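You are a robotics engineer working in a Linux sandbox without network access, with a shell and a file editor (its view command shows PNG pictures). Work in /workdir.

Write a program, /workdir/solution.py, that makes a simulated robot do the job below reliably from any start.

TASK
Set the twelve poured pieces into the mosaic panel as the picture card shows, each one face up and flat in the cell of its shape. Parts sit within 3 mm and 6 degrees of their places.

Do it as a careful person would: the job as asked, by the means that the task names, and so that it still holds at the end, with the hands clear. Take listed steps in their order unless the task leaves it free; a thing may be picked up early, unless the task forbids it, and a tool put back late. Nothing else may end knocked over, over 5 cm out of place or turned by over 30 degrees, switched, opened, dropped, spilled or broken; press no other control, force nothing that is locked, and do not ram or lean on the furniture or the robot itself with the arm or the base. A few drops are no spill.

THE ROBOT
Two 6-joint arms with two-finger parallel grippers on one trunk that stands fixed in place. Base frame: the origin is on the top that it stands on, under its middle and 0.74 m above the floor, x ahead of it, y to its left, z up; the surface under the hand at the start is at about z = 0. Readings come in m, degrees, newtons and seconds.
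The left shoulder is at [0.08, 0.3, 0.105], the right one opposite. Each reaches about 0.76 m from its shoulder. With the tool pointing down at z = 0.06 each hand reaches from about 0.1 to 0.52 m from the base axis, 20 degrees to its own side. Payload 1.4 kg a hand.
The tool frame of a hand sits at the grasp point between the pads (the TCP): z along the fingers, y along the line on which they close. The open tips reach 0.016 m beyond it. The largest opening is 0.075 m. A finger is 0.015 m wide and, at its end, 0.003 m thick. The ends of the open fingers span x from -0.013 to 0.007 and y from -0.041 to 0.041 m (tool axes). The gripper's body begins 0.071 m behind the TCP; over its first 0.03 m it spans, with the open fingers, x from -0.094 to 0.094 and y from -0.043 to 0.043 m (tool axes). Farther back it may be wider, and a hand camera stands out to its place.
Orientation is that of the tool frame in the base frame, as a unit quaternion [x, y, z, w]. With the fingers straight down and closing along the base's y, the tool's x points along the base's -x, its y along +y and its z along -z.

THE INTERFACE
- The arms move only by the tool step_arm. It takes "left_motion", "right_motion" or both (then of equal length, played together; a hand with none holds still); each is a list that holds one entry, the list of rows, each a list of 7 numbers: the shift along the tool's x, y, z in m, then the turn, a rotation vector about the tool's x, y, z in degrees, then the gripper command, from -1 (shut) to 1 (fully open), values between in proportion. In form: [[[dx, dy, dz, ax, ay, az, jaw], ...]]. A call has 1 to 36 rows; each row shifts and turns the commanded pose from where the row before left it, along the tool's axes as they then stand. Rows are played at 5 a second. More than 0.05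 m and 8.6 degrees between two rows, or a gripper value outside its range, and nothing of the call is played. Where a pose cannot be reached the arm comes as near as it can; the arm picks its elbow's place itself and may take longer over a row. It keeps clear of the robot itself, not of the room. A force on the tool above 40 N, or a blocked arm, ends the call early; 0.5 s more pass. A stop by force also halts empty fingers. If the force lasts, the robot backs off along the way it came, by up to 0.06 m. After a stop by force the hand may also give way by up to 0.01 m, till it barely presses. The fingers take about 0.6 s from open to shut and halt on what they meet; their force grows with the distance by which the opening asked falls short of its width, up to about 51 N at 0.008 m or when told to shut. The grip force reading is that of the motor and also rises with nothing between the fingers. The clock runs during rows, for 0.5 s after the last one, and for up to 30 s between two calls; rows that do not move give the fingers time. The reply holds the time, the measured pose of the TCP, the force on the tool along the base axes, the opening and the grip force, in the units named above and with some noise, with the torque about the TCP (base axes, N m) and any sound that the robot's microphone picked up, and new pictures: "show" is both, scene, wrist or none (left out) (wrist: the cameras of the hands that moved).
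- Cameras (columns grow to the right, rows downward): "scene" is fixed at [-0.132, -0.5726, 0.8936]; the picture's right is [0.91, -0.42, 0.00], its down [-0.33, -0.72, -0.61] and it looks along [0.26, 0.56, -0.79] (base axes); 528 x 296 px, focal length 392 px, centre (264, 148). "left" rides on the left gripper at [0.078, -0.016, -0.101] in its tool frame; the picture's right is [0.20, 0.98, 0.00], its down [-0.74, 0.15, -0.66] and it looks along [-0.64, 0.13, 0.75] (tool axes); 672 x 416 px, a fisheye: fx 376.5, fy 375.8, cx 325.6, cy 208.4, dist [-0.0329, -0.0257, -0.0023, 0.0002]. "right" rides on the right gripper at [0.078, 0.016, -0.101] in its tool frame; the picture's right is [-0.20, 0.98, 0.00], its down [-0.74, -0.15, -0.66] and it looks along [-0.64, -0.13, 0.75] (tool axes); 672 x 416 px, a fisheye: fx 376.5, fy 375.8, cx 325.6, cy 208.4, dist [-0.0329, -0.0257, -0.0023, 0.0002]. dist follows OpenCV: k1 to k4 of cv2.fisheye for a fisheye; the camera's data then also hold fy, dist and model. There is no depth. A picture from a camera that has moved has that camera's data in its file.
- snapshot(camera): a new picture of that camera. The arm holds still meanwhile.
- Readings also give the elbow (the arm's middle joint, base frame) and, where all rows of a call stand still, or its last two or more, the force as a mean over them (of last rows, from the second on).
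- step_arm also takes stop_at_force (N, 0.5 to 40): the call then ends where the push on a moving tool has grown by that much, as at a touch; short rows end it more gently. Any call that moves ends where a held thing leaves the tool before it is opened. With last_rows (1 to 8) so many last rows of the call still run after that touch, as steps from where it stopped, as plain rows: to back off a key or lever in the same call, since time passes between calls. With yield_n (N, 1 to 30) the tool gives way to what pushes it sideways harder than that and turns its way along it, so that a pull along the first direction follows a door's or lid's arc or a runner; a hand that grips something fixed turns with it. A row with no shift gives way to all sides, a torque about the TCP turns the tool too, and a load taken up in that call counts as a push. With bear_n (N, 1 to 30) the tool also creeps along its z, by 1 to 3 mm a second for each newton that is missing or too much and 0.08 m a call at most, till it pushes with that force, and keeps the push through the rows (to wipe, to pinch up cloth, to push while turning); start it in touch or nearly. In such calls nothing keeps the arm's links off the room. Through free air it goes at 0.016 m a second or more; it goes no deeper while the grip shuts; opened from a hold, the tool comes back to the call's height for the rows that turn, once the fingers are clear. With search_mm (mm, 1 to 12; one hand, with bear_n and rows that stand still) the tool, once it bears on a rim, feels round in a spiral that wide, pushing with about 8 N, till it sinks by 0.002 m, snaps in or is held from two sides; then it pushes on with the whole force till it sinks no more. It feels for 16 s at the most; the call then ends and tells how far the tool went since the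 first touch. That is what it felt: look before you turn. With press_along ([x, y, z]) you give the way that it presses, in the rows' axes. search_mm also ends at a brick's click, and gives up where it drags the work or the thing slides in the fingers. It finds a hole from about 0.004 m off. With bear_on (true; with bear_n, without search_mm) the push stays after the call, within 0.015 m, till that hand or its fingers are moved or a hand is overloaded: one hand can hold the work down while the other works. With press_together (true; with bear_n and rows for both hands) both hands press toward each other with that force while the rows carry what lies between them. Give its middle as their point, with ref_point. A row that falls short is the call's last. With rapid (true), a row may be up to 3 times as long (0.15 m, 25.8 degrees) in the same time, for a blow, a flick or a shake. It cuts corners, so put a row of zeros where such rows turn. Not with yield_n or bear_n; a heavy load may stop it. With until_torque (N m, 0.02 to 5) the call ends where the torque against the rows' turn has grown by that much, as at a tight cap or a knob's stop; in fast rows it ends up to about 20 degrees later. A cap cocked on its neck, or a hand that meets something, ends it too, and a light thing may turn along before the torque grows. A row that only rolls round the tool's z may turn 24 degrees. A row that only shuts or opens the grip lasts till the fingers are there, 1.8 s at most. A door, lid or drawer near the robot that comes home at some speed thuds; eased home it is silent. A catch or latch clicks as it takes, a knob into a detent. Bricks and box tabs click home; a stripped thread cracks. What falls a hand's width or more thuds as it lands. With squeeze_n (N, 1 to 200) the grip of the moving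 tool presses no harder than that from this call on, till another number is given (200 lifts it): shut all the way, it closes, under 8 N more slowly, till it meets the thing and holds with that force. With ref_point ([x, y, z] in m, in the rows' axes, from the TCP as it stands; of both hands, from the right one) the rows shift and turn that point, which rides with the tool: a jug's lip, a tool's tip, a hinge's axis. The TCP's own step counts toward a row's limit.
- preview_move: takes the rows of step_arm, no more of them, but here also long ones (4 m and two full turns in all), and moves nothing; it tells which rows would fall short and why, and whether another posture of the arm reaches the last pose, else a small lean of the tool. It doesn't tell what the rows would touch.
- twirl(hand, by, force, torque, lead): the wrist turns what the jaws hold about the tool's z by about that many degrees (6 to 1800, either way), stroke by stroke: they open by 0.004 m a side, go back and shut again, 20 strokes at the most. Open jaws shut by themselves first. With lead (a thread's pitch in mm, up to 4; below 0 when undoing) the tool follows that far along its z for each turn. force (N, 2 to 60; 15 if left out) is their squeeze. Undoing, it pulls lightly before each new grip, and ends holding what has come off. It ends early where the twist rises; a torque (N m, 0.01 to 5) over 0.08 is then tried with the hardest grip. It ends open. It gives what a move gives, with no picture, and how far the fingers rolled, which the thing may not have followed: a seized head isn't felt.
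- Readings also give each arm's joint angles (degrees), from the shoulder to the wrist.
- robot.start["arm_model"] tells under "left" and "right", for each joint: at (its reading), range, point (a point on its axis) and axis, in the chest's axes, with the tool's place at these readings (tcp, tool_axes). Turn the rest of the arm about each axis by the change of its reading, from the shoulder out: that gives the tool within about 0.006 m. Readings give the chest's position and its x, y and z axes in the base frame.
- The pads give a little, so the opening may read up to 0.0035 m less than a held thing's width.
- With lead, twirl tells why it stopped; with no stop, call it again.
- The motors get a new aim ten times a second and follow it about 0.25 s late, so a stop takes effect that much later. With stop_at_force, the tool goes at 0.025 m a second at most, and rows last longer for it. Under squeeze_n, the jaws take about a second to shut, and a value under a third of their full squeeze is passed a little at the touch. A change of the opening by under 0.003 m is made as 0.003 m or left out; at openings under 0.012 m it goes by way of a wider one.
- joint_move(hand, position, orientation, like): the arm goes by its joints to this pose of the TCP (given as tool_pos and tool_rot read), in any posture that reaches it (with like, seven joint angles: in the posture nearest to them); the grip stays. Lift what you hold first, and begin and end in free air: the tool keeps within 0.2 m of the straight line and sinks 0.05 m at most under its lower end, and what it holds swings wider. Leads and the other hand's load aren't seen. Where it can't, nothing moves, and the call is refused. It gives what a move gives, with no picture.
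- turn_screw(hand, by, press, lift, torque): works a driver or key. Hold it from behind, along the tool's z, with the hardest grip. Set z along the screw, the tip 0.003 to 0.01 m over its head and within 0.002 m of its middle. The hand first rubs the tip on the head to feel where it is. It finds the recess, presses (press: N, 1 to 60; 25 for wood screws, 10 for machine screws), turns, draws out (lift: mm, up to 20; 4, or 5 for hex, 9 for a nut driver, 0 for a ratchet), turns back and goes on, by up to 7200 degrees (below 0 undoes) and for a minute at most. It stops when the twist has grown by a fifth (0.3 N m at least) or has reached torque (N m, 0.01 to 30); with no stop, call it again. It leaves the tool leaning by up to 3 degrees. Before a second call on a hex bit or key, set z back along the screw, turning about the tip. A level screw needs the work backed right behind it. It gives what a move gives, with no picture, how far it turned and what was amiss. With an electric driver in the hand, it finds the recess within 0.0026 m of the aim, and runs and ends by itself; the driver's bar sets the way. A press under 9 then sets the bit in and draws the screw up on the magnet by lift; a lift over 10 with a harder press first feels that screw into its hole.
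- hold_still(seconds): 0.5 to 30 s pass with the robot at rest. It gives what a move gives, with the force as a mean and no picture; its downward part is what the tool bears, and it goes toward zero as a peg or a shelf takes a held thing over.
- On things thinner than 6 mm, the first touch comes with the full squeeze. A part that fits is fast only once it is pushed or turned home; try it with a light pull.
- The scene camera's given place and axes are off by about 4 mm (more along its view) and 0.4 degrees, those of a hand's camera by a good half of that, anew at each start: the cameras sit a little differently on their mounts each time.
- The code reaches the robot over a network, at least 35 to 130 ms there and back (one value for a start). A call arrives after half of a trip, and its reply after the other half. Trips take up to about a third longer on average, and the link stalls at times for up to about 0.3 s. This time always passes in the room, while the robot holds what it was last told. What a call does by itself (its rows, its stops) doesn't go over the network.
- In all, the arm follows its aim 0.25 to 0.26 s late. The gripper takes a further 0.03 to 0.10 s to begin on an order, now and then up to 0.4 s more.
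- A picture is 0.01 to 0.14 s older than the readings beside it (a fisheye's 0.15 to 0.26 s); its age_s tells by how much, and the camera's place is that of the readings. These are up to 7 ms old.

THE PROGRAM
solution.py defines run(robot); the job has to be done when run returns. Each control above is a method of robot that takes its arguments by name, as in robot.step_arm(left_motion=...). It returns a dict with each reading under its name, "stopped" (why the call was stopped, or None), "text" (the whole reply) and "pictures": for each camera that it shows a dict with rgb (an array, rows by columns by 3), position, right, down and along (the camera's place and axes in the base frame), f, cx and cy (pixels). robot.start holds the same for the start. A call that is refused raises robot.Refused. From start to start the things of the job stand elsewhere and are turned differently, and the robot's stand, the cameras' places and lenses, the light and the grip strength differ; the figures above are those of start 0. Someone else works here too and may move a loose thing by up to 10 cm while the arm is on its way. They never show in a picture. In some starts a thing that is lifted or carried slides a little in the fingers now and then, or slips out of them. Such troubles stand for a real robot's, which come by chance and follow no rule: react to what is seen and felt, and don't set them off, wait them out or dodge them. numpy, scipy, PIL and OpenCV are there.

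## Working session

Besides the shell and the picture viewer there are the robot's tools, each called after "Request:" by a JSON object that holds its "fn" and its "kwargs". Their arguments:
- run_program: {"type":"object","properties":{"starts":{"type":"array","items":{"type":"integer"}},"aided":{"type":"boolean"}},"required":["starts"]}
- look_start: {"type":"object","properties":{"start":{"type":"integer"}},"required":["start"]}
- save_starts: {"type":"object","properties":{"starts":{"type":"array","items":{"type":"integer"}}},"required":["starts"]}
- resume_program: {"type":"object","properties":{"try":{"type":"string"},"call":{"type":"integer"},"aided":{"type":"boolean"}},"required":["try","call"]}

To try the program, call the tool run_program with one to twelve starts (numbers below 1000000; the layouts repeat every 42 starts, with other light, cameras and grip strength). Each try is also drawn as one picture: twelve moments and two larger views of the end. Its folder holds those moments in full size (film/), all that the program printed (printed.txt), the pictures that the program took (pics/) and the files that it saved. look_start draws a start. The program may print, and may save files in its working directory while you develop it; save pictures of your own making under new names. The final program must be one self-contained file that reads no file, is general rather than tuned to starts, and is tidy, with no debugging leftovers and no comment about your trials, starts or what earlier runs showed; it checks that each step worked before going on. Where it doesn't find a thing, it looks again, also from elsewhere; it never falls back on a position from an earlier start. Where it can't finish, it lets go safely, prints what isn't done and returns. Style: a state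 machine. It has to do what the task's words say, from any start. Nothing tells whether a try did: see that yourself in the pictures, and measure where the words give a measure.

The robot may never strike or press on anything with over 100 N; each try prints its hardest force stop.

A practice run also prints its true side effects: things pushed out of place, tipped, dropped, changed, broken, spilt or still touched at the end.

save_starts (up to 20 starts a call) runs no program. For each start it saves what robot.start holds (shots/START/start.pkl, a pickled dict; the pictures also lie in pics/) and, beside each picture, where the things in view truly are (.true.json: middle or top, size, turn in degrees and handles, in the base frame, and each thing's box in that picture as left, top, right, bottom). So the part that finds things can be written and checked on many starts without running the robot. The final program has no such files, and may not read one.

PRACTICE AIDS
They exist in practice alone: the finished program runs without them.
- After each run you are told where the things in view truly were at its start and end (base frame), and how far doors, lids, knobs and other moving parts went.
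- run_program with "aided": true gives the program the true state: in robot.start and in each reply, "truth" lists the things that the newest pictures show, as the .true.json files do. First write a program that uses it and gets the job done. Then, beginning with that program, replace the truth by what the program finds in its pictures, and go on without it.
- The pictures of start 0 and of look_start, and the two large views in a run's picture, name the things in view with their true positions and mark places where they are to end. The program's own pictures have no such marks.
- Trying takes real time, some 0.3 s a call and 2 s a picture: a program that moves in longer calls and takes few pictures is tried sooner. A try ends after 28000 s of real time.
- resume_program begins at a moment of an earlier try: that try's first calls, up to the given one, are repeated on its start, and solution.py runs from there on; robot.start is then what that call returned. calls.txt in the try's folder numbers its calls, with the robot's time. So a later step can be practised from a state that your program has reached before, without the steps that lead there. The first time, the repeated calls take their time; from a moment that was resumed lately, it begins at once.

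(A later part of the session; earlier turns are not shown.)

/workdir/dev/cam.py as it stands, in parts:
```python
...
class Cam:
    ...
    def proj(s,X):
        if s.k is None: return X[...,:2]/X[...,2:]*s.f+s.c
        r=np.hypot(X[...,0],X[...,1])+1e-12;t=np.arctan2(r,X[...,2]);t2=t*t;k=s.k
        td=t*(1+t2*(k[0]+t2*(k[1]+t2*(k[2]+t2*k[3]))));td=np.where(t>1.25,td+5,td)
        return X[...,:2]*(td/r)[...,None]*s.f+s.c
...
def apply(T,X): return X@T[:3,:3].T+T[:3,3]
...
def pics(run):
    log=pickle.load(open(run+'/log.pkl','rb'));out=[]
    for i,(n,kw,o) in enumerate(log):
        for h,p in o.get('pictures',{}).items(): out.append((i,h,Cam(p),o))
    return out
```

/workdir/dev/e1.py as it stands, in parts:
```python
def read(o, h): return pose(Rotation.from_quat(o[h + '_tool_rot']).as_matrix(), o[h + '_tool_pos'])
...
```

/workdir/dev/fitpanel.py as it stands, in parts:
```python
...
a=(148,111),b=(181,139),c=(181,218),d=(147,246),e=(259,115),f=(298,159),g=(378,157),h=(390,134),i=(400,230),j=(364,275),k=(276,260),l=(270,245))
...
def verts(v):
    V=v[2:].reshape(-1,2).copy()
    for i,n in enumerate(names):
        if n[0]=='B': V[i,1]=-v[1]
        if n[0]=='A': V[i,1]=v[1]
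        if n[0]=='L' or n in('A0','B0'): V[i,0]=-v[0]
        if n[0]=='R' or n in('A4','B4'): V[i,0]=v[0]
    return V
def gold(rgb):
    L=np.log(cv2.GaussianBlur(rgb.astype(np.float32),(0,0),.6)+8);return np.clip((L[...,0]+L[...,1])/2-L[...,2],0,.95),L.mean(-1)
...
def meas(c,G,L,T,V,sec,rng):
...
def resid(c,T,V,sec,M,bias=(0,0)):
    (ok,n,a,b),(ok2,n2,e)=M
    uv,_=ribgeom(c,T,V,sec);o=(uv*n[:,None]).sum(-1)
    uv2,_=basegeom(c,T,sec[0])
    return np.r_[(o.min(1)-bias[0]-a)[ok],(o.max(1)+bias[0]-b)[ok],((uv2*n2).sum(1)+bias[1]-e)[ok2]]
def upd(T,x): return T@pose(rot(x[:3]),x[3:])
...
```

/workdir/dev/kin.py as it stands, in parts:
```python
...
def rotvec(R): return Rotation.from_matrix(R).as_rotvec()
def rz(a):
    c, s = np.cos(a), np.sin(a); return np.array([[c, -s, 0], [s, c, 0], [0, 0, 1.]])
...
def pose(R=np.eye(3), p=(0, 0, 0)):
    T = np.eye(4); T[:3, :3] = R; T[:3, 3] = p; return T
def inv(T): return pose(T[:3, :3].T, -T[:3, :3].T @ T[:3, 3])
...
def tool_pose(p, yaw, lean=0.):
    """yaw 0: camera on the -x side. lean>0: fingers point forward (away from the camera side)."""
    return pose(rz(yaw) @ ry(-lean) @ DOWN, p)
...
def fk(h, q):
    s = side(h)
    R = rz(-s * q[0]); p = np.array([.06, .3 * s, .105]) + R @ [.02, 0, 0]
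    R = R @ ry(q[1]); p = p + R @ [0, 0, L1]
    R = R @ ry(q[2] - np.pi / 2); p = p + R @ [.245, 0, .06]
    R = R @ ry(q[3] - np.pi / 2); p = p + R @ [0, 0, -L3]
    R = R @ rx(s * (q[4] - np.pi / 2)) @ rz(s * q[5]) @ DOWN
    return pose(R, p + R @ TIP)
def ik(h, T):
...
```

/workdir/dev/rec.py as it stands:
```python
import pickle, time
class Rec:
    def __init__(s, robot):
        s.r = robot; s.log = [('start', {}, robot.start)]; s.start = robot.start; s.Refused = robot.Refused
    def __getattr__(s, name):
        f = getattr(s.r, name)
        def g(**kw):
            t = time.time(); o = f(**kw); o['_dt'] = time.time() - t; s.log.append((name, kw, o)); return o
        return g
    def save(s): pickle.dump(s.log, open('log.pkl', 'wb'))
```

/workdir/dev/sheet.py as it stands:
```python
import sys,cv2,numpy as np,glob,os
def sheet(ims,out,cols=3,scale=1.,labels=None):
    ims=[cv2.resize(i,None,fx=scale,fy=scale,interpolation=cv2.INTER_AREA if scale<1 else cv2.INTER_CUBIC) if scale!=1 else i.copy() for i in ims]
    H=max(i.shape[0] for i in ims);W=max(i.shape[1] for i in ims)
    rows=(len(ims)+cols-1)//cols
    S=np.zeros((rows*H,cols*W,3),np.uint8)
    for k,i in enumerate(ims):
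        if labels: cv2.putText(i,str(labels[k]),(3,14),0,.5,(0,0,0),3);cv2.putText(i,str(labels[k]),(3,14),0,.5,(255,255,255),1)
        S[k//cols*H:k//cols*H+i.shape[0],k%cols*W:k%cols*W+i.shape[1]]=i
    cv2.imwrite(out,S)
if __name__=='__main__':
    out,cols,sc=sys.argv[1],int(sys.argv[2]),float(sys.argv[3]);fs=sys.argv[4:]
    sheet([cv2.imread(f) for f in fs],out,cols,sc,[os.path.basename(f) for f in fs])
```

View /tmp/a.png

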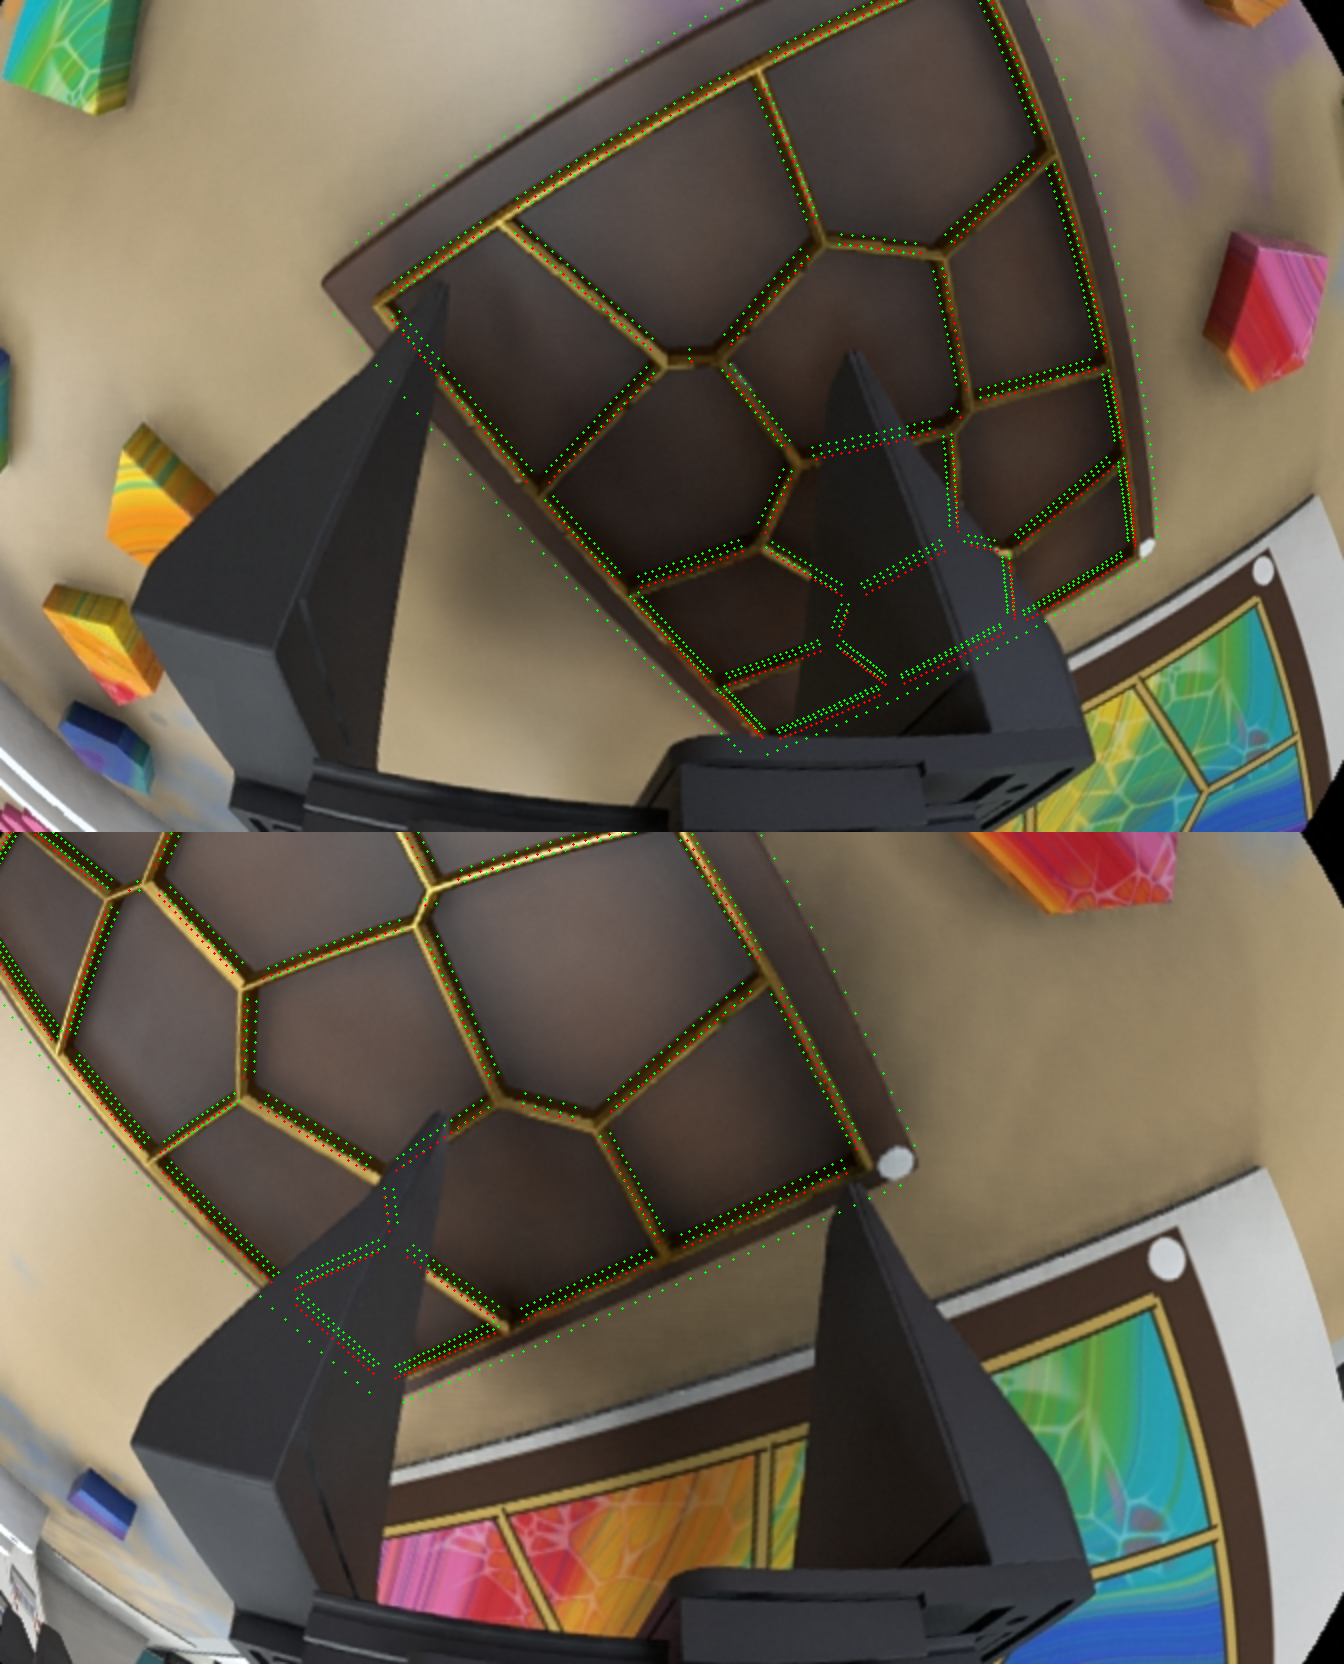

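```bash
cd /workdir/dev; cat > fit2.py <<'E'
from fitpanel import *
import fitpanel
from scipy.sparse import lil_matrix
V,sec,Ts=pickle.load(open('panel.pkl','rb'))
P=[p for p in pics('../runs/004_start0') if p[1]=='left'][1:12];C=[p[2] for p in P];GL=[gold(c.rgb) for c in C]
v=np.r_[.1,.075,(V*1.005).ravel()];sec=np.array([.015,.0013,.019,.0004,.021])
for k,(c,(G,L)) in enumerate(zip(C,GL)):
    T=Ts[k]@pose(p=[0,0,.003])
    for rng in (4,3,2):
        M=meas(c,G,L,T,verts(v),sec,rng);M[1][0][:]=False;T=upd(T,least_squares(lambda x:resid(c,upd(T,x),verts(v),sec,M),np.zeros(6),loss='cauchy',f_scale=rng/4,x_scale=[.01]*3+[.001]*3).x)
    Ts[k]=T
nv=len(v);bias=np.zeros(2)
for rng in (3,2,2,2):
    Ms=[meas(c,G,L,T,verts(v),sec,rng) for c,(G,L),T in zip(C,GL,Ts)]
    for M in Ms: M[1][0][:]=False
    def F(x):
        V=verts(v+x[:nv]*.001);s=sec+x[nv:nv+5]*.001;b=x[nv+5:nv+7];xs=x[nv+7:].reshape(-1,6)*([.01]*3+[.001]*3)
        return np.concatenate([resid(c,upd(T,y),V,s,M,b) for c,T,y,M in zip(C,Ts,xs,Ms)]+[x[:nv+7]*.05,x[[0,nv+4]]*50])
    x=np.zeros(nv+7+6*len(C))
    for it in range(2):
        r=F(x);J=np.stack([(F(x+e*.01)-r)/.01 for e in np.eye(len(x))],1)
        d=np.zeros(len(x))
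        for _ in range(8):
            w=1/(1+((r+J@d)/.5)**2);w[-2:]=1;d=-np.linalg.solve(J.T@(J*w[:,None]),J.T@(w*r))
        x=x+d
    v=v+x[:nv]*.001;sec=sec+x[nv:nv+5]*.001;bias=x[nv+5:nv+7];Ts=[upd(T,y*([.01]*3+[.001]*3)) for T,y in zip(Ts,x[nv+7:].reshape(-1,6))]
    print(rng,len(r),np.median(abs(r)),v[:2]*1000,sec*1000,bias)
V=verts(v);print(dict(zip(names,(V*1000).round(2).tolist())))
pickle.dump((V,sec,Ts),open('panel2.pkl','wb'))
Tp=pose(rz(np.radians(-175)),[.289,.038,0]);ims=[]
for p,c,T in zip(P,C,Ts):
    W=Tp@inv(T);print(p[0],'cam err mm',1000*(W[:3,3]-c.T[:3,3]),'deg',np.degrees(rotvec(W[:3,:3]@c.T[:3,:3].T)))
    im=cv2.resize(c.rgb[...,::-1],None,fx=4,fy=4,interpolation=cv2.INTER_CUBIC)
    Cn=np.array([[-1,-1],[1,-1],[1,1],[-1,1.]])*[.112,.087]
    for z,col in ((0,(255,0,0)),(sec[0],(0,255,0))):
        X=np.array([np.r_[Cn[i-1]+(Cn[i]-Cn[i-1])*s,z] for i in range(4) for s in np.linspace(0,1,40)])
        for q in c.proj(apply(T,X)): cv2.circle(im,tuple((q*4+1.5).round().astype(int).tolist()),2,col,-1)
    ims.append(im)
sheet([ims[3][100:700,300:1100],ims[3][200:800,1500:2300],ims[4][400:1000,300:1100],ims[5][300:900,500:1300],ims[7][300:900,1200:2000],ims[8][500:1100,100:900]],'/tmp/a.png',2)
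E
time python3 fit2.py
```

```text
3 7845 0.2684218966016374 [100.    74.99] [15.18  1.14 20.26 -0.4  21.  ] [0.44 0.  ]
2 7823 0.3136922484657134 [100.    75.01] [14.9   1.15 19.92 -0.07 21.  ] [0.41 0.  ]
2 7825 0.32977664525566297 [100.    74.99] [16.34  1.18 21.12  1.31 21.  ] [0.38 0.  ]
2 7863 0.30479408573705413 [100.    75.02] [16.27  1.16 21.4   1.38 21.  ] [0.2 0. ]
{'B0': [-100.0, -75.02], 'B1': [-49.37, -75.02], 'B2': [-13.0, -75.02], 'B3': [52.99, -75.02], 'B4': [100.0, -75.02], 'R2': [100.0, -19.2], 'R1': [100.0, 41.49], 'A4': [100.0, 75.02], 'A3': [38.03, 75.02], 'A2': [-3.19, 75.02], 'A1': [-57.56, 75.02], 'A0': [-100.0, 75.02], 'L1': [-100.0, 26.15], 'L2': [-100.0, -22.75], 'a': [-62.2, 34.25], 'b': [-46.12, 22.35], 'c': [-44.79, -14.0], 'd': [-60.89, -27.91], 'e': [-8.69, 36.12], 'f': [10.2, 15.63], 'g': [46.7, 19.24], 'h': [52.51, 29.47], 'i': [59.67, -14.15], 'j': [42.71, -37.6], 'k': [0.27, -30.81], 'l': [-3.66, -24.07]}
5 cam err mm [-2.53 -0.13 -2.09] deg [0.9  0.19 2.72]
6 cam err mm [-0.72  1.03 -1.84] deg [1.28 0.41 2.71]
7 cam err mm [ 1.1  -2.71 -4.88] deg [ 1.84 -0.03  2.26]
8 cam err mm [-2.61  4.19 -2.86] deg [ 0.7  -0.09  2.65]
9 cam err mm [-2.82  6.53 -3.78] deg [0.76 0.74 2.41]
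10 cam err mm [ 0.91  0.1  -4.14] deg [ 1.56 -0.23  2.75]
11 cam err mm [-1.54 -0.59 -3.07] deg [1.37 0.22 2.52]
12 cam err mm [-1.85  0.75 -1.23] deg [0.72 0.71 2.39]
13 cam err mm [-0.13  0.41 -3.03] deg [ 1.3  -0.23  2.74]
14 cam err mm [ 0.82 -0.39 -0.61] deg [0.23 0.53 2.33]
15 cam err mm [1.27 0.36 0.74] deg [0.02 1.09 2.46]
real	0m21.091s
user	0m22.091s
sys	0m0.268s
```

View /tmp/a.png

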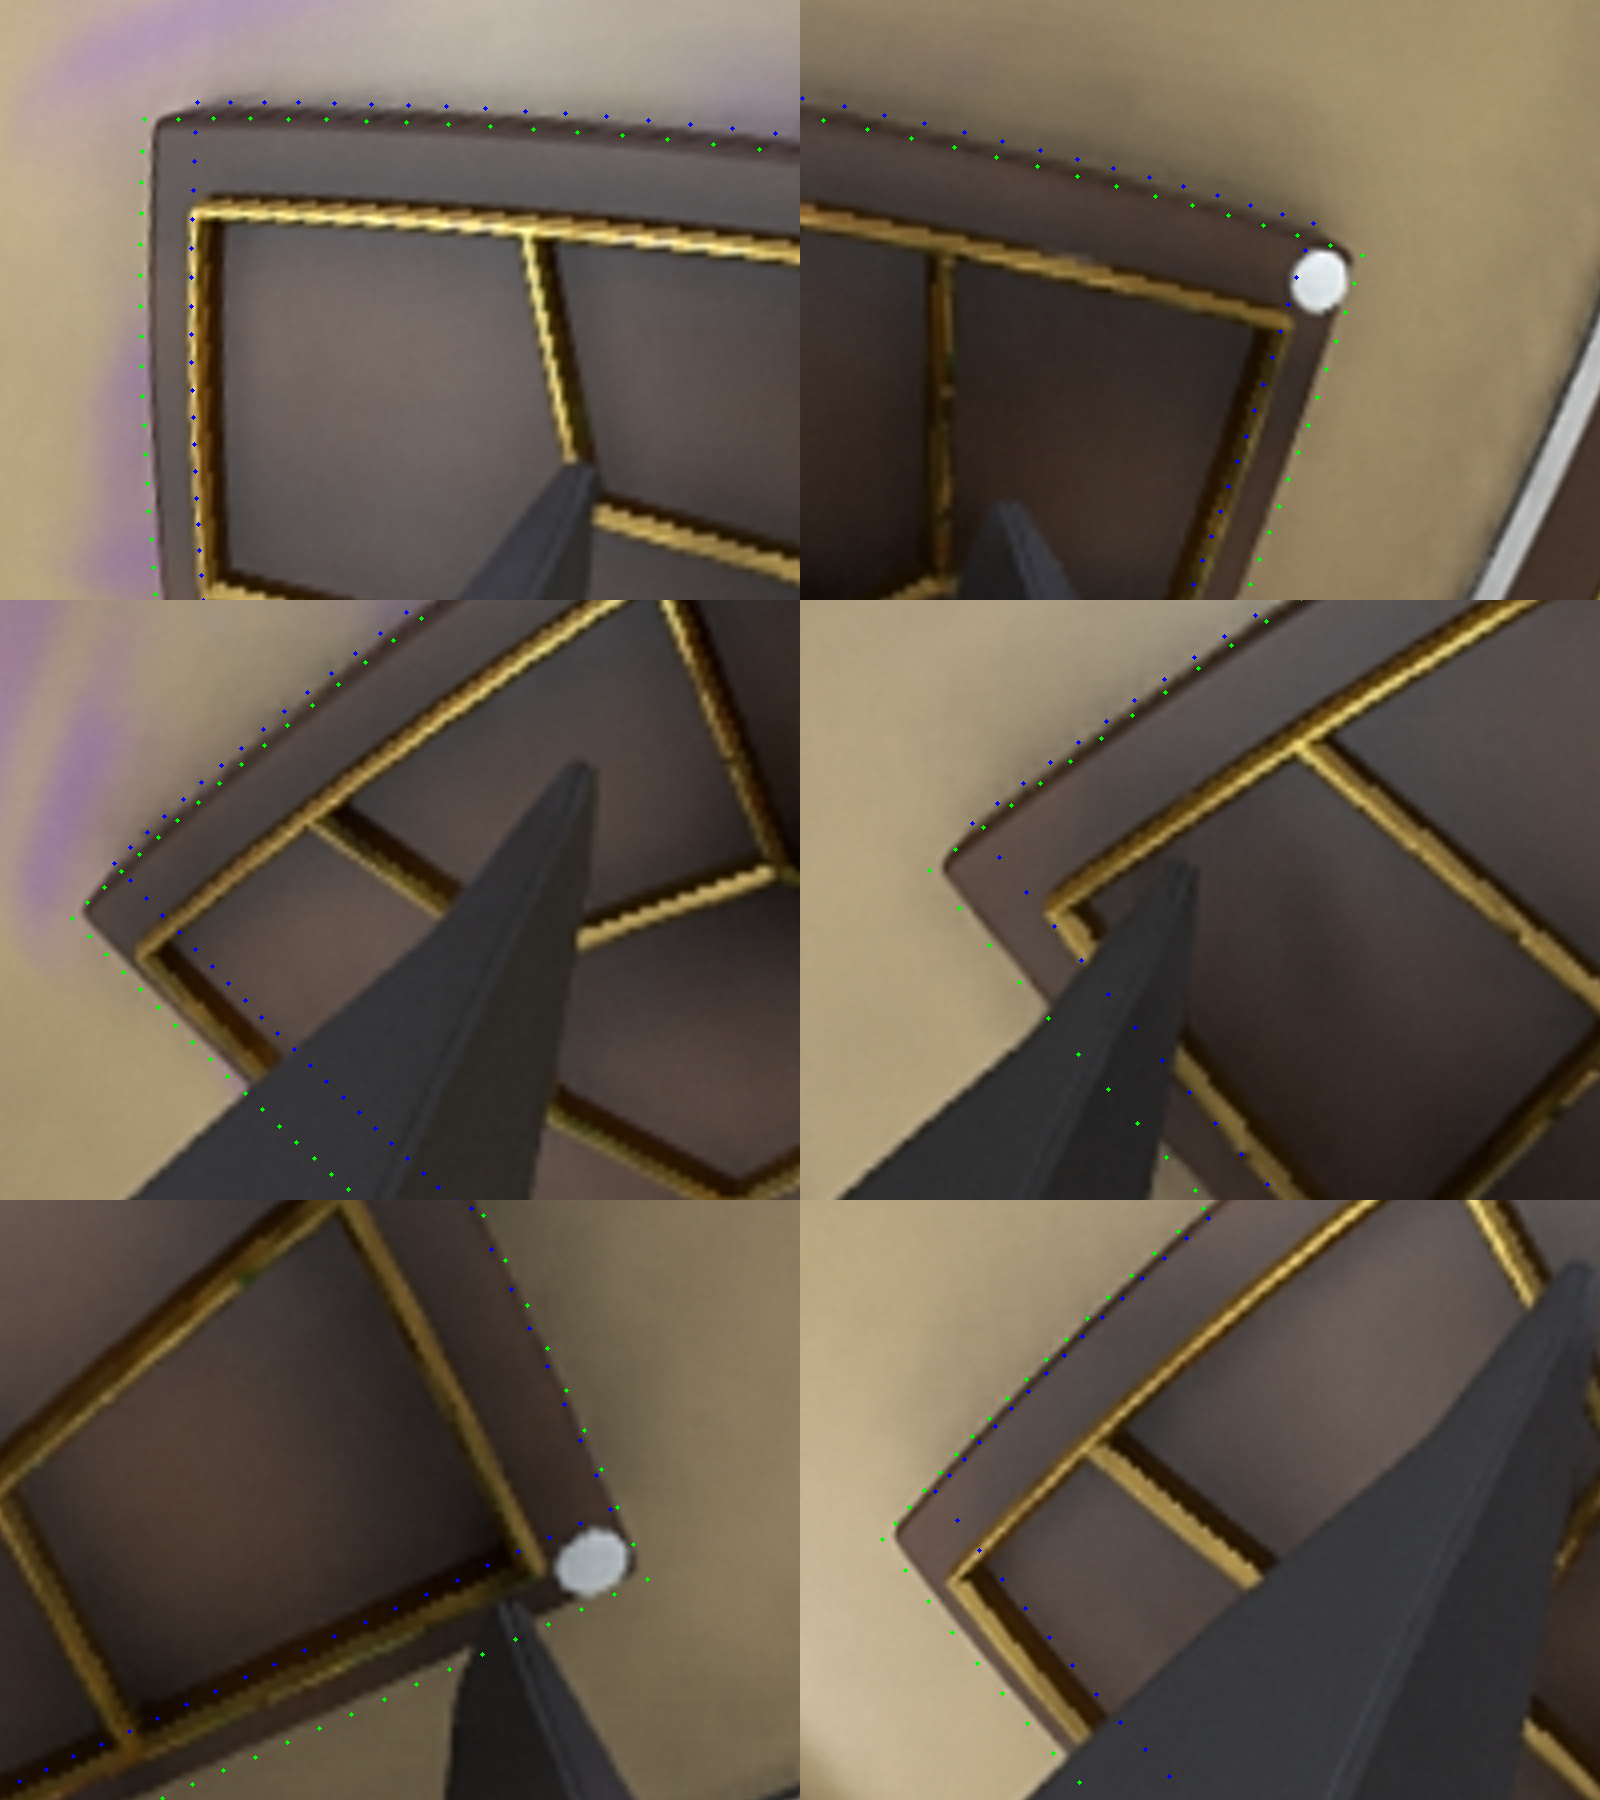

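```bash
cd /workdir; sed -n '1,10p' dev/e1.py > dev/common.py; cat > dev/e2.py <<'E'
def rel(A, B, jaw):
    D = inv(A) @ B
    return [*map(float, D[:3, 3]), *map(float, np.degrees(rotvec(D[:3, :3]))), jaw]
def run(robot):
    r = Rec(robot); np.set_printoptions(precision=2, suppress=True, linewidth=150)
    rng = np.random.default_rng(0)
    try:
        h = 'left'
        def jm(h, T): return r.joint_move(hand=h, position=T[:3, 3].tolist(), orientation=Rotation.from_matrix(T[:3, :3]).as_quat().tolist(), like=np.insert(np.degrees(ik(h, T)), 2, 0).tolist())
        T0 = tool_pose([.29, .07, .08], np.radians(-50)); jm(h, T0); cmd = T0; q0 = ik(h, T0)
        def play(qs, tag, still=0, **kw):
            nonlocal cmd
            rows = []
            for q in qs:
                T = fk(h, q); rows.append(rel(cmd, T, 1.)); cmd = T
            o = r.step_arm(left_motion=[rows + [[0] * 6 + [1]] * still], **kw); o['qcmd'] = qs; o['tag'] = tag
            print(tag, o['time_s'], np.degrees(qs[-1] - q0), np.delete(o[h + '_joint angles'], 2) - np.degrees(qs[-1]))
            return o
        sg = np.array([1, 1, -1, 1, 1, 1])
        for a in list(np.arange(.4, 2.5, .4)) + list(np.arange(2, -2.5, -.4)) + list(np.arange(-2, 1.3, .4)):
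            play([q0 + sg * np.radians(a)], 'stair', show='wrist')
        for i in range(3): play([q0 + sg * np.radians(1.2)], 'wait', still=3)
        for i in range(8):
            q = q0 + np.radians(rng.uniform(-2, 2, 6)); play([q], 'jump')
        for i in range(8):
            q = q0 + np.radians(rng.uniform(-2, 2, 6)); play([q], 'jumpstill', still=3)
        amp = np.radians([.6, 1.3, 1.3, .7, .6, .6]) * sg
        for i in range(8):
            q = q0 + np.radians(rng.uniform(-2, 2, 6)); play([q] + [q + amp * k for k in (1.5, -1.3, 1.1, -.9, .7, -.5)] + [q], 'dither')
        L = tool_pose([.25, .17, .16], np.radians(-90), np.radians(40)); print(np.degrees(ik('left', L))); jm('left', L)
        for yaw in (0, 45, 90, 135, -45):
            T = tool_pose([.25, -.07, .1], np.radians(yaw)); print(np.degrees(ik('right', T))); jm('right', T)
            r.hold_still(seconds=.5); r.snapshot(camera='left')
        r.step_arm(right_motion=[[[0] * 6 + [-1]] * 3], show='both'); r.snapshot(camera='left')
    finally:
        r.save()
E
cat dev/kin.py dev/rec.py dev/common.py dev/e2.py > solution.py
```

```text
(no output)
```

Request:
{"fn": "run_program", "kwargs": {"starts": [2], "aided": true}}

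```text
start 2: the program crashed; ended at 0 s after 0 calls; force stops 0; side effects: none; picture: runs/006_start2/film.png
truly, at the start (base frame, m): mosaic panel middle [0.233, 0.03, 0.011], turned 13.0 degrees; poured mosaic piece middle [0.46, 0.149, 0.008], turned -46.0 degrees; poured mosaic piece middle [0.481, 0.285, 0.008], turned -51.0 degrees; poured mosaic piece middle [0.251, -0.233, 0.008], turned -55.0 degrees; poured mosaic piece middle [0.247, 0.443, 0.008], turned 124.0 degrees; poured mosaic piece middle [0.457, -0.09, 0.008], turned 46.0 degrees; poured mosaic piece middle [0.05, 0.13, 0.008], turned -87.0 degrees; poured mosaic piece middle [0.385, 0.339, 0.008], turned 169.0 degrees; poured mosaic piece middle [0.361, 0.206, 0.008], turned -27.0 degrees; poured mosaic piece middle [0.371, -0.216, 0.008], turned -138.0 degrees; poured mosaic piece middle [0.348, -0.127, 0.008], turned 89.0 degrees; poured mosaic piece middle [0.253, 0.349, 0.008], turned 103.0 degrees; poured mosaic piece middle [0.474, -0.193, 0.008], turned 161.0 degrees; grooved mold wall middle [0.38, -0.42, 0.02], turned -180.0 degrees; grooved mold wall middle [0.38, -0.495, 0.02], turned -180.0 degrees; paint bottle middle [0.64, 0.41, 0.093], turned -100.0 degrees
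truly, at the end (base frame, m): mosaic panel middle [0.233, 0.03, 0.011], turned 13.0 degrees; poured mosaic piece middle [0.46, 0.149, 0.008], turned -46.0 degrees; poured mosaic piece middle [0.481, 0.285, 0.008], turned -51.0 degrees; poured mosaic piece middle [0.251, -0.233, 0.008], turned -55.0 degrees; poured mosaic piece middle [0.247, 0.443, 0.008], turned 124.0 degrees; poured mosaic piece middle [0.457, -0.09, 0.008], turned 46.0 degrees; poured mosaic piece middle [0.05, 0.13, 0.008], turned -87.0 degrees; poured mosaic piece middle [0.385, 0.339, 0.008], turned 169.0 degrees; poured mosaic piece middle [0.361, 0.206, 0.008], turned -27.0 degrees; poured mosaic piece middle [0.371, -0.216, 0.008], turned -138.0 degrees; poured mosaic piece middle [0.348, -0.127, 0.008], turned 89.0 degrees; poured mosaic piece middle [0.253, 0.349, 0.008], turned 103.0 degrees; poured mosaic piece middle [0.474, -0.193, 0.008], turned 161.0 degrees; grooved mold wall middle [0.38, -0.42, 0.02], turned -180.0 degrees; grooved mold wall middle [0.38, -0.495, 0.02], turned -180.0 degrees; paint bottle middle [0.64, 0.41, 0.093], turned -100.0 degrees
Traceback (most recent call last):
  File "solution.py", line 66
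    def rel(A, B, jaw):
    ^^^
IndentationError: expected an indented block after function definition on line 65
```

```bash
cd /workdir; cat runs/*_start2/printed.txt; python3 dev/sheet.py /tmp/a.png 2 1.3 $(ls runs/*_start2/pics/*left.png | tail -n 6)
```

```text
Traceback (most recent call last):
  File "solution.py", line 66
    def rel(A, B, jaw):
    ^^^
IndentationError: expected an indented block after function definition on line 65
```

View /tmp/a.png

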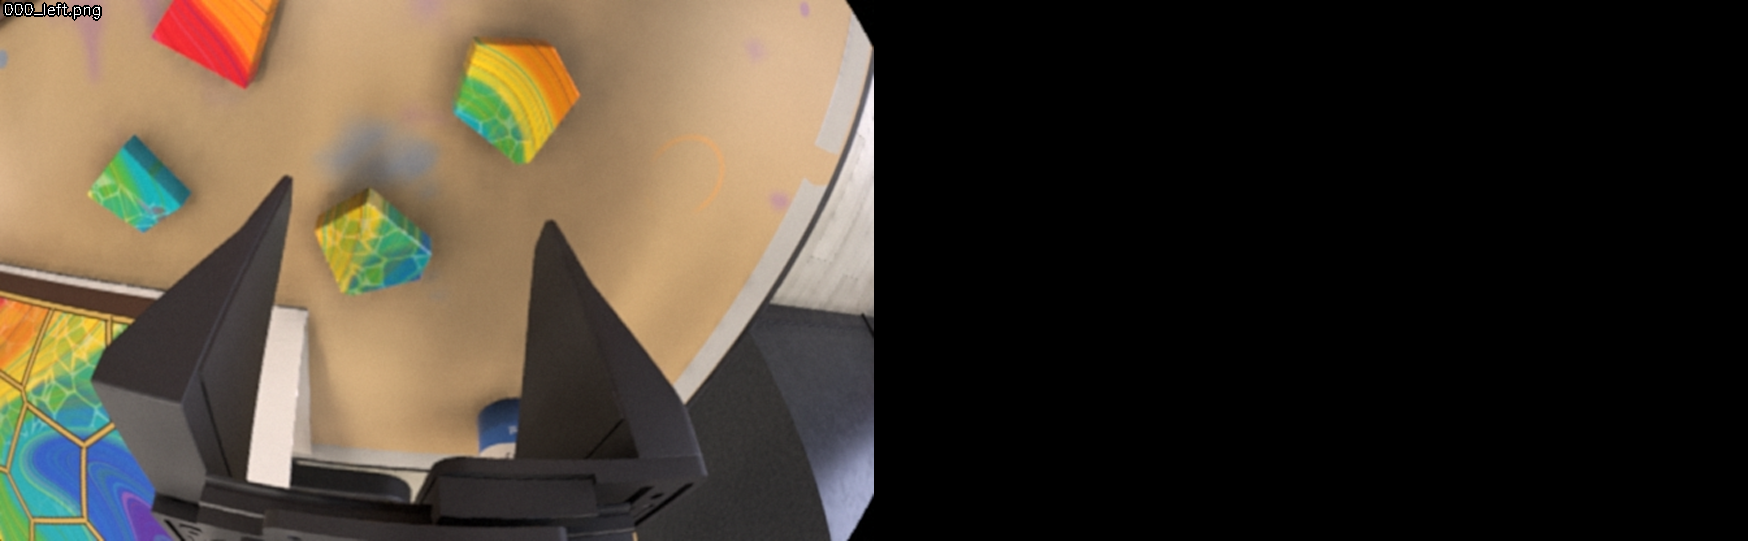

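```bash
cd /workdir; sed -n '1,9p' dev/e1.py > dev/common.py; cat dev/kin.py dev/rec.py dev/common.py dev/e2.py > solution.py; python3 -c "import ast;ast.parse(open('solution.py').read())"
```

```text
(no output)
```

Request:
{"fn": "run_program", "kwargs": {"starts": [2], "aided": true}}

```text
start 2: the program ran to its end; ended at 79 s after 73 calls; force stops 0; side effects: none; picture: runs/007_start2/film.png
truly, at the start (base frame, m): mosaic panel middle [0.233, 0.03, 0.011], turned 13.0 degrees; poured mosaic piece middle [0.46, 0.149, 0.008], turned -46.0 degrees; poured mosaic piece middle [0.481, 0.285, 0.008], turned -51.0 degrees; poured mosaic piece middle [0.251, -0.233, 0.008], turned -55.0 degrees; poured mosaic piece middle [0.247, 0.443, 0.008], turned 124.0 degrees; poured mosaic piece middle [0.457, -0.09, 0.008], turned 46.0 degrees; poured mosaic piece middle [0.05, 0.13, 0.008], turned -87.0 degrees; poured mosaic piece middle [0.385, 0.339, 0.008], turned 169.0 degrees; poured mosaic piece middle [0.361, 0.206, 0.008], turned -27.0 degrees; poured mosaic piece middle [0.371, -0.216, 0.008], turned -138.0 degrees; poured mosaic piece middle [0.348, -0.127, 0.008], turned 89.0 degrees; poured mosaic piece middle [0.253, 0.349, 0.008], turned 103.0 degrees; poured mosaic piece middle [0.474, -0.193, 0.008], turned 161.0 degrees; grooved mold wall middle [0.38, -0.42, 0.02], turned -180.0 degrees; grooved mold wall middle [0.38, -0.495, 0.02], turned -180.0 degrees; paint bottle middle [0.64, 0.41, 0.093], turned -100.0 degrees
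truly, at the end (base frame, m): mosaic panel middle [0.233, 0.03, 0.011], turned 13.0 degrees; poured mosaic piece middle [0.46, 0.149, 0.008], turned -46.0 degrees; poured mosaic piece middle [0.481, 0.285, 0.008], turned -51.0 degrees; poured mosaic piece middle [0.251, -0.233, 0.008], turned -55.0 degrees; poured mosaic piece middle [0.247, 0.443, 0.008], turned 124.0 degrees; poured mosaic piece middle [0.457, -0.09, 0.008], turned 46.0 degrees; poured mosaic piece middle [0.05, 0.13, 0.008], turned -87.0 degrees; poured mosaic piece middle [0.385, 0.339, 0.008], turned 169.0 degrees; poured mosaic piece middle [0.361, 0.206, 0.008], turned -27.0 degrees; poured mosaic piece middle [0.371, -0.216, 0.008], turned -138.0 degrees; poured mosaic piece middle [0.348, -0.127, 0.008], turned 89.0 degrees; poured mosaic piece middle [0.253, 0.349, 0.008], turned 103.0 degrees; poured mosaic piece middle [0.474, -0.193, 0.008], turned 161.0 degrees; grooved mold wall middle [0.38, -0.42, 0.02], turned -180.0 degrees; picture card middle [0.634, 0.04, 0.133], turned -90.0 degrees; grooved mold wall middle [0.38, -0.495, 0.02], turned -180.0 degrees
1.2  1.2] [-0.2  -0.34  0.44 -0.5  -0.5  -0.5 ]
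wait 27.7 [ 1.2  1.2 -1.2  1.2  1.2  1.2] [-0.2  -0.34  0.44 -0.5  -0.5  -0.5 ]
jump 28.5 [ 0.55 -0.92 -1.84 -1.93  1.25  1.65] [-0.04  0.48  0.08  0.33 -0.35 -0.35]
jump 29.3 [ 0.43  0.92  0.17  1.74  1.26 -1.99] [ 0.08  0.05 -0.34  0.06 -0.16 -0.01]
jump 30.1 [ 1.43 -1.87  0.92 -1.3   1.45  0.17] [-0.32  0.53 -0.18  0.09 -0.35 -0.36]
jump 30.9 [-0.8  -0.31 -1.89 -1.5   0.68  0.59] [ 0.01 -0.23 -0.07  0.2   0.12 -0.38]
jump 31.8 [ 0.46 -0.47  1.99  1.92  0.74  0.6 ] [ 0.14  0.13 -0.15 -0.43  0.16  0.3 ]
jump 32.6 [ 0.75 -0.44 -1.46  0.89  0.1  -0.76] [ 0.15  0.21  0.4  -0.19  0.3   0.36]
jump 33.4 [-0.06  1.56  1.74 -0.57  0.29 -0.71] [ 0.26 -0.29  0.2  -0.13  0.11  0.22]
jump 34.3 [ 0.38 -0.65 -0.43  1.56 -1.09  0.49] [-0.17  0.61  0.47 -0.46  0.39  0.01]
jumpstill 35.7 [-1.66  1.33  1.15 -1.04  1.51 -1.77] [ 0.27 -0.27 -0.31  0.14 -0.01  0.17]
jumpstill 37.1 [-0.66 -1.4  -0.2   1.19 -1.08 -1.79] [-0.24  0.26  0.44 -0.49  0.38  0.1 ]
jumpstill 38.5 [-0.38 -1.21 -1.64  0.32 -0.81  0.69] [-0.31  0.07  0.18  0.18  0.01 -0.28]
jumpstill 39.9 [-1.2   1.77 -0.54 -1.58  0.52  1.71] [ 0.21 -0.6   0.38 -0.03 -0.22 -0.  ]
jumpstill 41.3 [-0.24  1.82 -0.   -0.3   0.48  1.98] [-0.06 -0.45  0.14  0.1  -0.08  0.22]
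jumpstill 42.8 [ 1.8  -0.16  1.03 -0.01  0.12  1.14] [-0.09  0.22  0.11  0.01 -0.02  0.46]
jumpstill 44.2 [-0.34  0.94  0.84  1.73 -1.54  0.92] [ 0.35 -0.37 -0.01  0.17  0.24  0.19]
jumpstill 45.6 [ 1.71  1.87 -1.94  1.45  1.92  1.83] [-0.1  -0.11 -0.12  0.34 -0.22 -0.42]
dither 47.8 [-1.4   1.89  1.56  1.29 -0.08 -1.07] [ 0.11 -0.13  0.38 -0.19  0.08 -0.02]
dither 50.0 [ 1.21  1.69 -0.94  0.16 -0.23  1.72] [-0.    0.07  0.27 -0.06  0.03 -0.02]
dither 52.2 [-1.84  0.93  0.46 -1.89  0.88 -1.94] [ 0.04  0.04  0.18 -0.02  0.02 -0.06]
dither 54.4 [ 1.03  0.05  1.72 -1.74  1.37 -1.73] [-0.13 -0.09  0.12  0.03 -0.07 -0.16]
dither 56.6 [-0.62 -0.28  1.86  0.25 -0.96 -1.03] [ 0.03 -0.06  0.17  0.05  0.06  0.04]
dither 58.8 [ 1.55 -1.1  -1.5  -0.85  0.34  0.22] [-0.05  0.06  0.14 -0.06 -0.04 -0.21]
dither 61.0 [ 1.24  0.24 -0.85 -0.35  1.27  0.51] [-0.03  0.02  0.29 -0.25  0.03 -0.1 ]
dither 63.4 [ 1.84 -0.52  0.21  0.38  1.39 -1.42] [ 0.07 -0.11  0.33  0.02  0.01 -0.08]
[ 16.65 -19.68 115.68  70.48  51.99 -68.68]
[44.51 12.44 96.44 71.12 90.   44.51]
[49.74 15.52 92.58 71.9  90.    4.74]
[ 55.26  13.6   95.    71.4   90.   -34.74]
[ 58.68   7.57 102.19  70.23  90.   -76.32]
[ 41.97   5.79 104.19  70.01  90.    86.97]
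```

```bash
cd /workdir; R=$(ls -d runs/* | tail -1); cat $R/printed.txt; python3 dev/sheet.py /tmp/a.png 2 1.3 $(ls $R/pics/*left.png | tail -n 6)
```

```text
stair 2.1 [ 0.4  0.4 -0.4  0.4  0.4  0.4] [-0.1  -0.14  0.44 -0.5  -0.7  -0.1 ]
stair 2.9 [ 0.8  0.8 -0.8  0.8  0.8  0.8] [-0.2  -0.54  0.64 -0.6  -0.5  -0.3 ]
stair 3.7 [ 1.2  1.2 -1.2  1.2  1.2  1.2] [-0.1  -0.34  0.24 -0.4  -0.4  -0.4 ]
stair 4.6 [ 1.6  1.6 -1.6  1.6  1.6  1.6] [-0.2  -0.34  0.24 -0.2  -0.3   0.  ]
stair 5.4 [ 2.  2. -2.  2.  2.  2.] [-0.1  -0.14  0.04 -0.1  -0.3  -0.1 ]
stair 6.2 [ 2.4  2.4 -2.4  2.4  2.4  2.4] [-0.1  -0.04 -0.16  0.1  -0.2  -0.2 ]
stair 7.0 [ 2.  2. -2.  2.  2.  2.] [ 0.    0.26 -0.26 -0.    0.    0.1 ]
stair 7.8 [ 1.6  1.6 -1.6  1.6  1.6  1.6] [ 0.2   0.36 -0.06  0.1   0.3   0.3 ]
stair 8.7 [ 1.2  1.2 -1.2  1.2  1.2  1.2] [ 0.2   0.46 -0.26  0.3   0.2   0.4 ]
stair 9.5 [ 0.8  0.8 -0.8  0.8  0.8  0.8] [ 0.2   0.36 -0.16  0.4   0.2   0.5 ]
stair 10.3 [ 0.4  0.4 -0.4  0.4  0.4  0.4] [ 0.2   0.06  0.24 -0.    0.4   0.2 ]
stair 11.1 [0. 0. 0. 0. 0. 0.] [0.1  0.06 0.04 0.2  0.2  0.1 ]
stair 11.9 [-0.4 -0.4  0.4 -0.4 -0.4 -0.4] [ 0.    0.36 -0.06  0.2   0.1   0.1 ]
stair 12.8 [-0.8 -0.8  0.8 -0.8 -0.8 -0.8] [ 0.    0.46 -0.26  0.3   0.    0.2 ]
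stair 13.6 [-1.2 -1.2  1.2 -1.2 -1.2 -1.2] [ 0.3   0.26 -0.06  0.1   0.5   0.5 ]
stair 14.4 [-1.6 -1.6  1.6 -1.6 -1.6 -1.6] [ 0.1   0.46 -0.16  0.2   0.3   0.  ]
stair 15.2 [-2. -2.  2. -2. -2. -2.] [ 0.    0.66 -0.26  0.2   0.2   0.  ]
stair 16.1 [-2.4 -2.4  2.4 -2.4 -2.4 -2.4] [ 0.    0.26  0.14 -0.1   0.2   0.2 ]
stair 16.9 [-2. -2.  2. -2. -2. -2.] [ 0.    0.06  0.14 -0.    0.   -0.2 ]
stair 17.7 [-1.6 -1.6  1.6 -1.6 -1.6 -1.6] [-0.1  -0.34  0.54 -0.5  -0.2  -0.2 ]
stair 18.5 [-1.2 -1.2  1.2 -1.2 -1.2 -1.2] [-0.2  -0.44  0.34 -0.5  -0.6  -0.3 ]
stair 19.4 [-0.8 -0.8  0.8 -0.8 -0.8 -0.8] [-0.1  -0.44  0.44 -0.4  -0.5  -0.5 ]
stair 20.2 [-0.4 -0.4  0.4 -0.4 -0.4 -0.4] [-0.1  -0.34  0.24 -0.3  -0.3  -0.1 ]
stair 21.0 [ 0.  0.  0.  0.  0. -0.] [-0.1  -0.34  0.24 -0.3  -0.2  -0.2 ]
stair 21.8 [ 0.4  0.4 -0.4  0.4  0.4  0.4] [-0.3  -0.14  0.14 -0.2  -0.1  -0.3 ]
stair 22.6 [ 0.8  0.8 -0.8  0.8  0.8  0.8] [-0.3  -0.34  0.34 -0.5  -0.6  -0.5 ]
stair 23.5 [ 1.2  1.2 -1.2  1.2  1.2  1.2] [-0.2  -0.34  0.44 -0.5  -0.5  -0.5 ]
wait 24.9 [ 1.2  1.2 -1.2  1.2  1.2  1.2] [-0.2  -0.34  0.44 -0.5  -0.5  -0.5 ]
wait 26.3 [ 1.2  1.2 -1.2  1.2  1.2  1.2] [-0.2  -0.34  0.44 -0.5  -0.5  -0.5 ]
wait 27.7 [ 1.2  1.2 -1.2  1.2  1.2  1.2] [-0.2  -0.34  0.44 -0.5  -0.5  -0.5 ]
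jump 28.5 [ 0.55 -0.92 -1.84 -1.93  1.25  1.65] [-0.04  0.48  0.08  0.33 -0.35 -0.35]
jump 29.3 [ 0.43  0.92  0.17  1.74  1.26 -1.99] [ 0.08  0.05 -0.34  0.06 -0.16 -0.01]
jump 30.1 [ 1.43 -1.87  0.92 -1.3   1.45  0.17] [-0.32  0.53 -0.18  0.09 -0.35 -0.36]
jump 30.9 [-0.8  -0.31 -1.89 -1.5   0.68  0.59] [ 0.01 -0.23 -0.07  0.2   0.12 -0.38]
jump 31.8 [ 0.46 -0.47  1.99  1.92  0.74  0.6 ] [ 0.14  0.13 -0.15 -0.43  0.16  0.3 ]
jump 32.6 [ 0.75 -0.44 -1.46  0.89  0.1  -0.76] [ 0.15  0.21  0.4  -0.19  0.3   0.36]
jump 33.4 [-0.06  1.56  1.74 -0.57  0.29 -0.71] [ 0.26 -0.29  0.2  -0.13  0.11  0.22]
jump 34.3 [ 0.38 -0.65 -0.43  1.56 -1.09  0.49] [-0.17  0.61  0.47 -0.46  0.39  0.01]
jumpstill 35.7 [-1.66  1.33  1.15 -1.04  1.51 -1.77] [ 0.27 -0.27 -0.31  0.14 -0.01  0.17]
jumpstill 37.1 [-0.66 -1.4  -0.2   1.19 -1.08 -1.79] [-0.24  0.26  0.44 -0.49  0.38  0.1 ]
jumpstill 38.5 [-0.38 -1.21 -1.64  0.32 -0.81  0.69] [-0.31  0.07  0.18  0.18  0.01 -0.28]
jumpstill 39.9 [-1.2   1.77 -0.54 -1.58  0.52  1.71] [ 0.21 -0.6   0.38 -0.03 -0.22 -0.  ]
jumpstill 41.3 [-0.24  1.82 -0.   -0.3   0.48  1.98] [-0.06 -0.45  0.14  0.1  -0.08  0.22]
jumpstill 42.8 [ 1.8  -0.16  1.03 -0.01  0.12  1.14] [-0.09  0.22  0.11  0.01 -0.02  0.46]
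jumpstill 44.2 [-0.34  0.94  0.84  1.73 -1.54  0.92] [ 0.35 -0.37 -0.01  0.17  0.24  0.19]
jumpstill 45.6 [ 1.71  1.87 -1.94  1.45  1.92  1.83] [-0.1  -0.11 -0.12  0.34 -0.22 -0.42]
dither 47.8 [-1.4   1.89  1.56  1.29 -0.08 -1.07] [ 0.11 -0.13  0.38 -0.19  0.08 -0.02]
dither 50.0 [ 1.21  1.69 -0.94  0.16 -0.23  1.72] [-0.    0.07  0.27 -0.06  0.03 -0.02]
dither 52.2 [-1.84  0.93  0.46 -1.89  0.88 -1.94] [ 0.04  0.04  0.18 -0.02  0.02 -0.06]
dither 54.4 [ 1.03  0.05  1.72 -1.74  1.37 -1.73] [-0.13 -0.09  0.12  0.03 -0.07 -0.16]
dither 56.6 [-0.62 -0.28  1.86  0.25 -0.96 -1.03] [ 0.03 -0.06  0.17  0.05  0.06  0.04]
dither 58.8 [ 1.55 -1.1  -1.5  -0.85  0.34  0.22] [-0.05  0.06  0.14 -0.06 -0.04 -0.21]
dither 61.0 [ 1.24  0.24 -0.85 -0.35  1.27  0.51] [-0.03  0.02  0.29 -0.25  0.03 -0.1 ]
dither 63.4 [ 1.84 -0.52  0.21  0.38  1.39 -1.42] [ 0.07 -0.11  0.33  0.02  0.01 -0.08]
[ 16.65 -19.68 115.68  70.48  51.99 -68.68]
[44.51 12.44 96.44 71.12 90.   44.51]
[49.74 15.52 92.58 71.9  90.    4.74]
[ 55.26  13.6   95.    71.4   90.   -34.74]
[ 58.68   7.57 102.19  70.23  90.   -76.32]
[ 41.97   5.79 104.19  70.01  90.    86.97]
```

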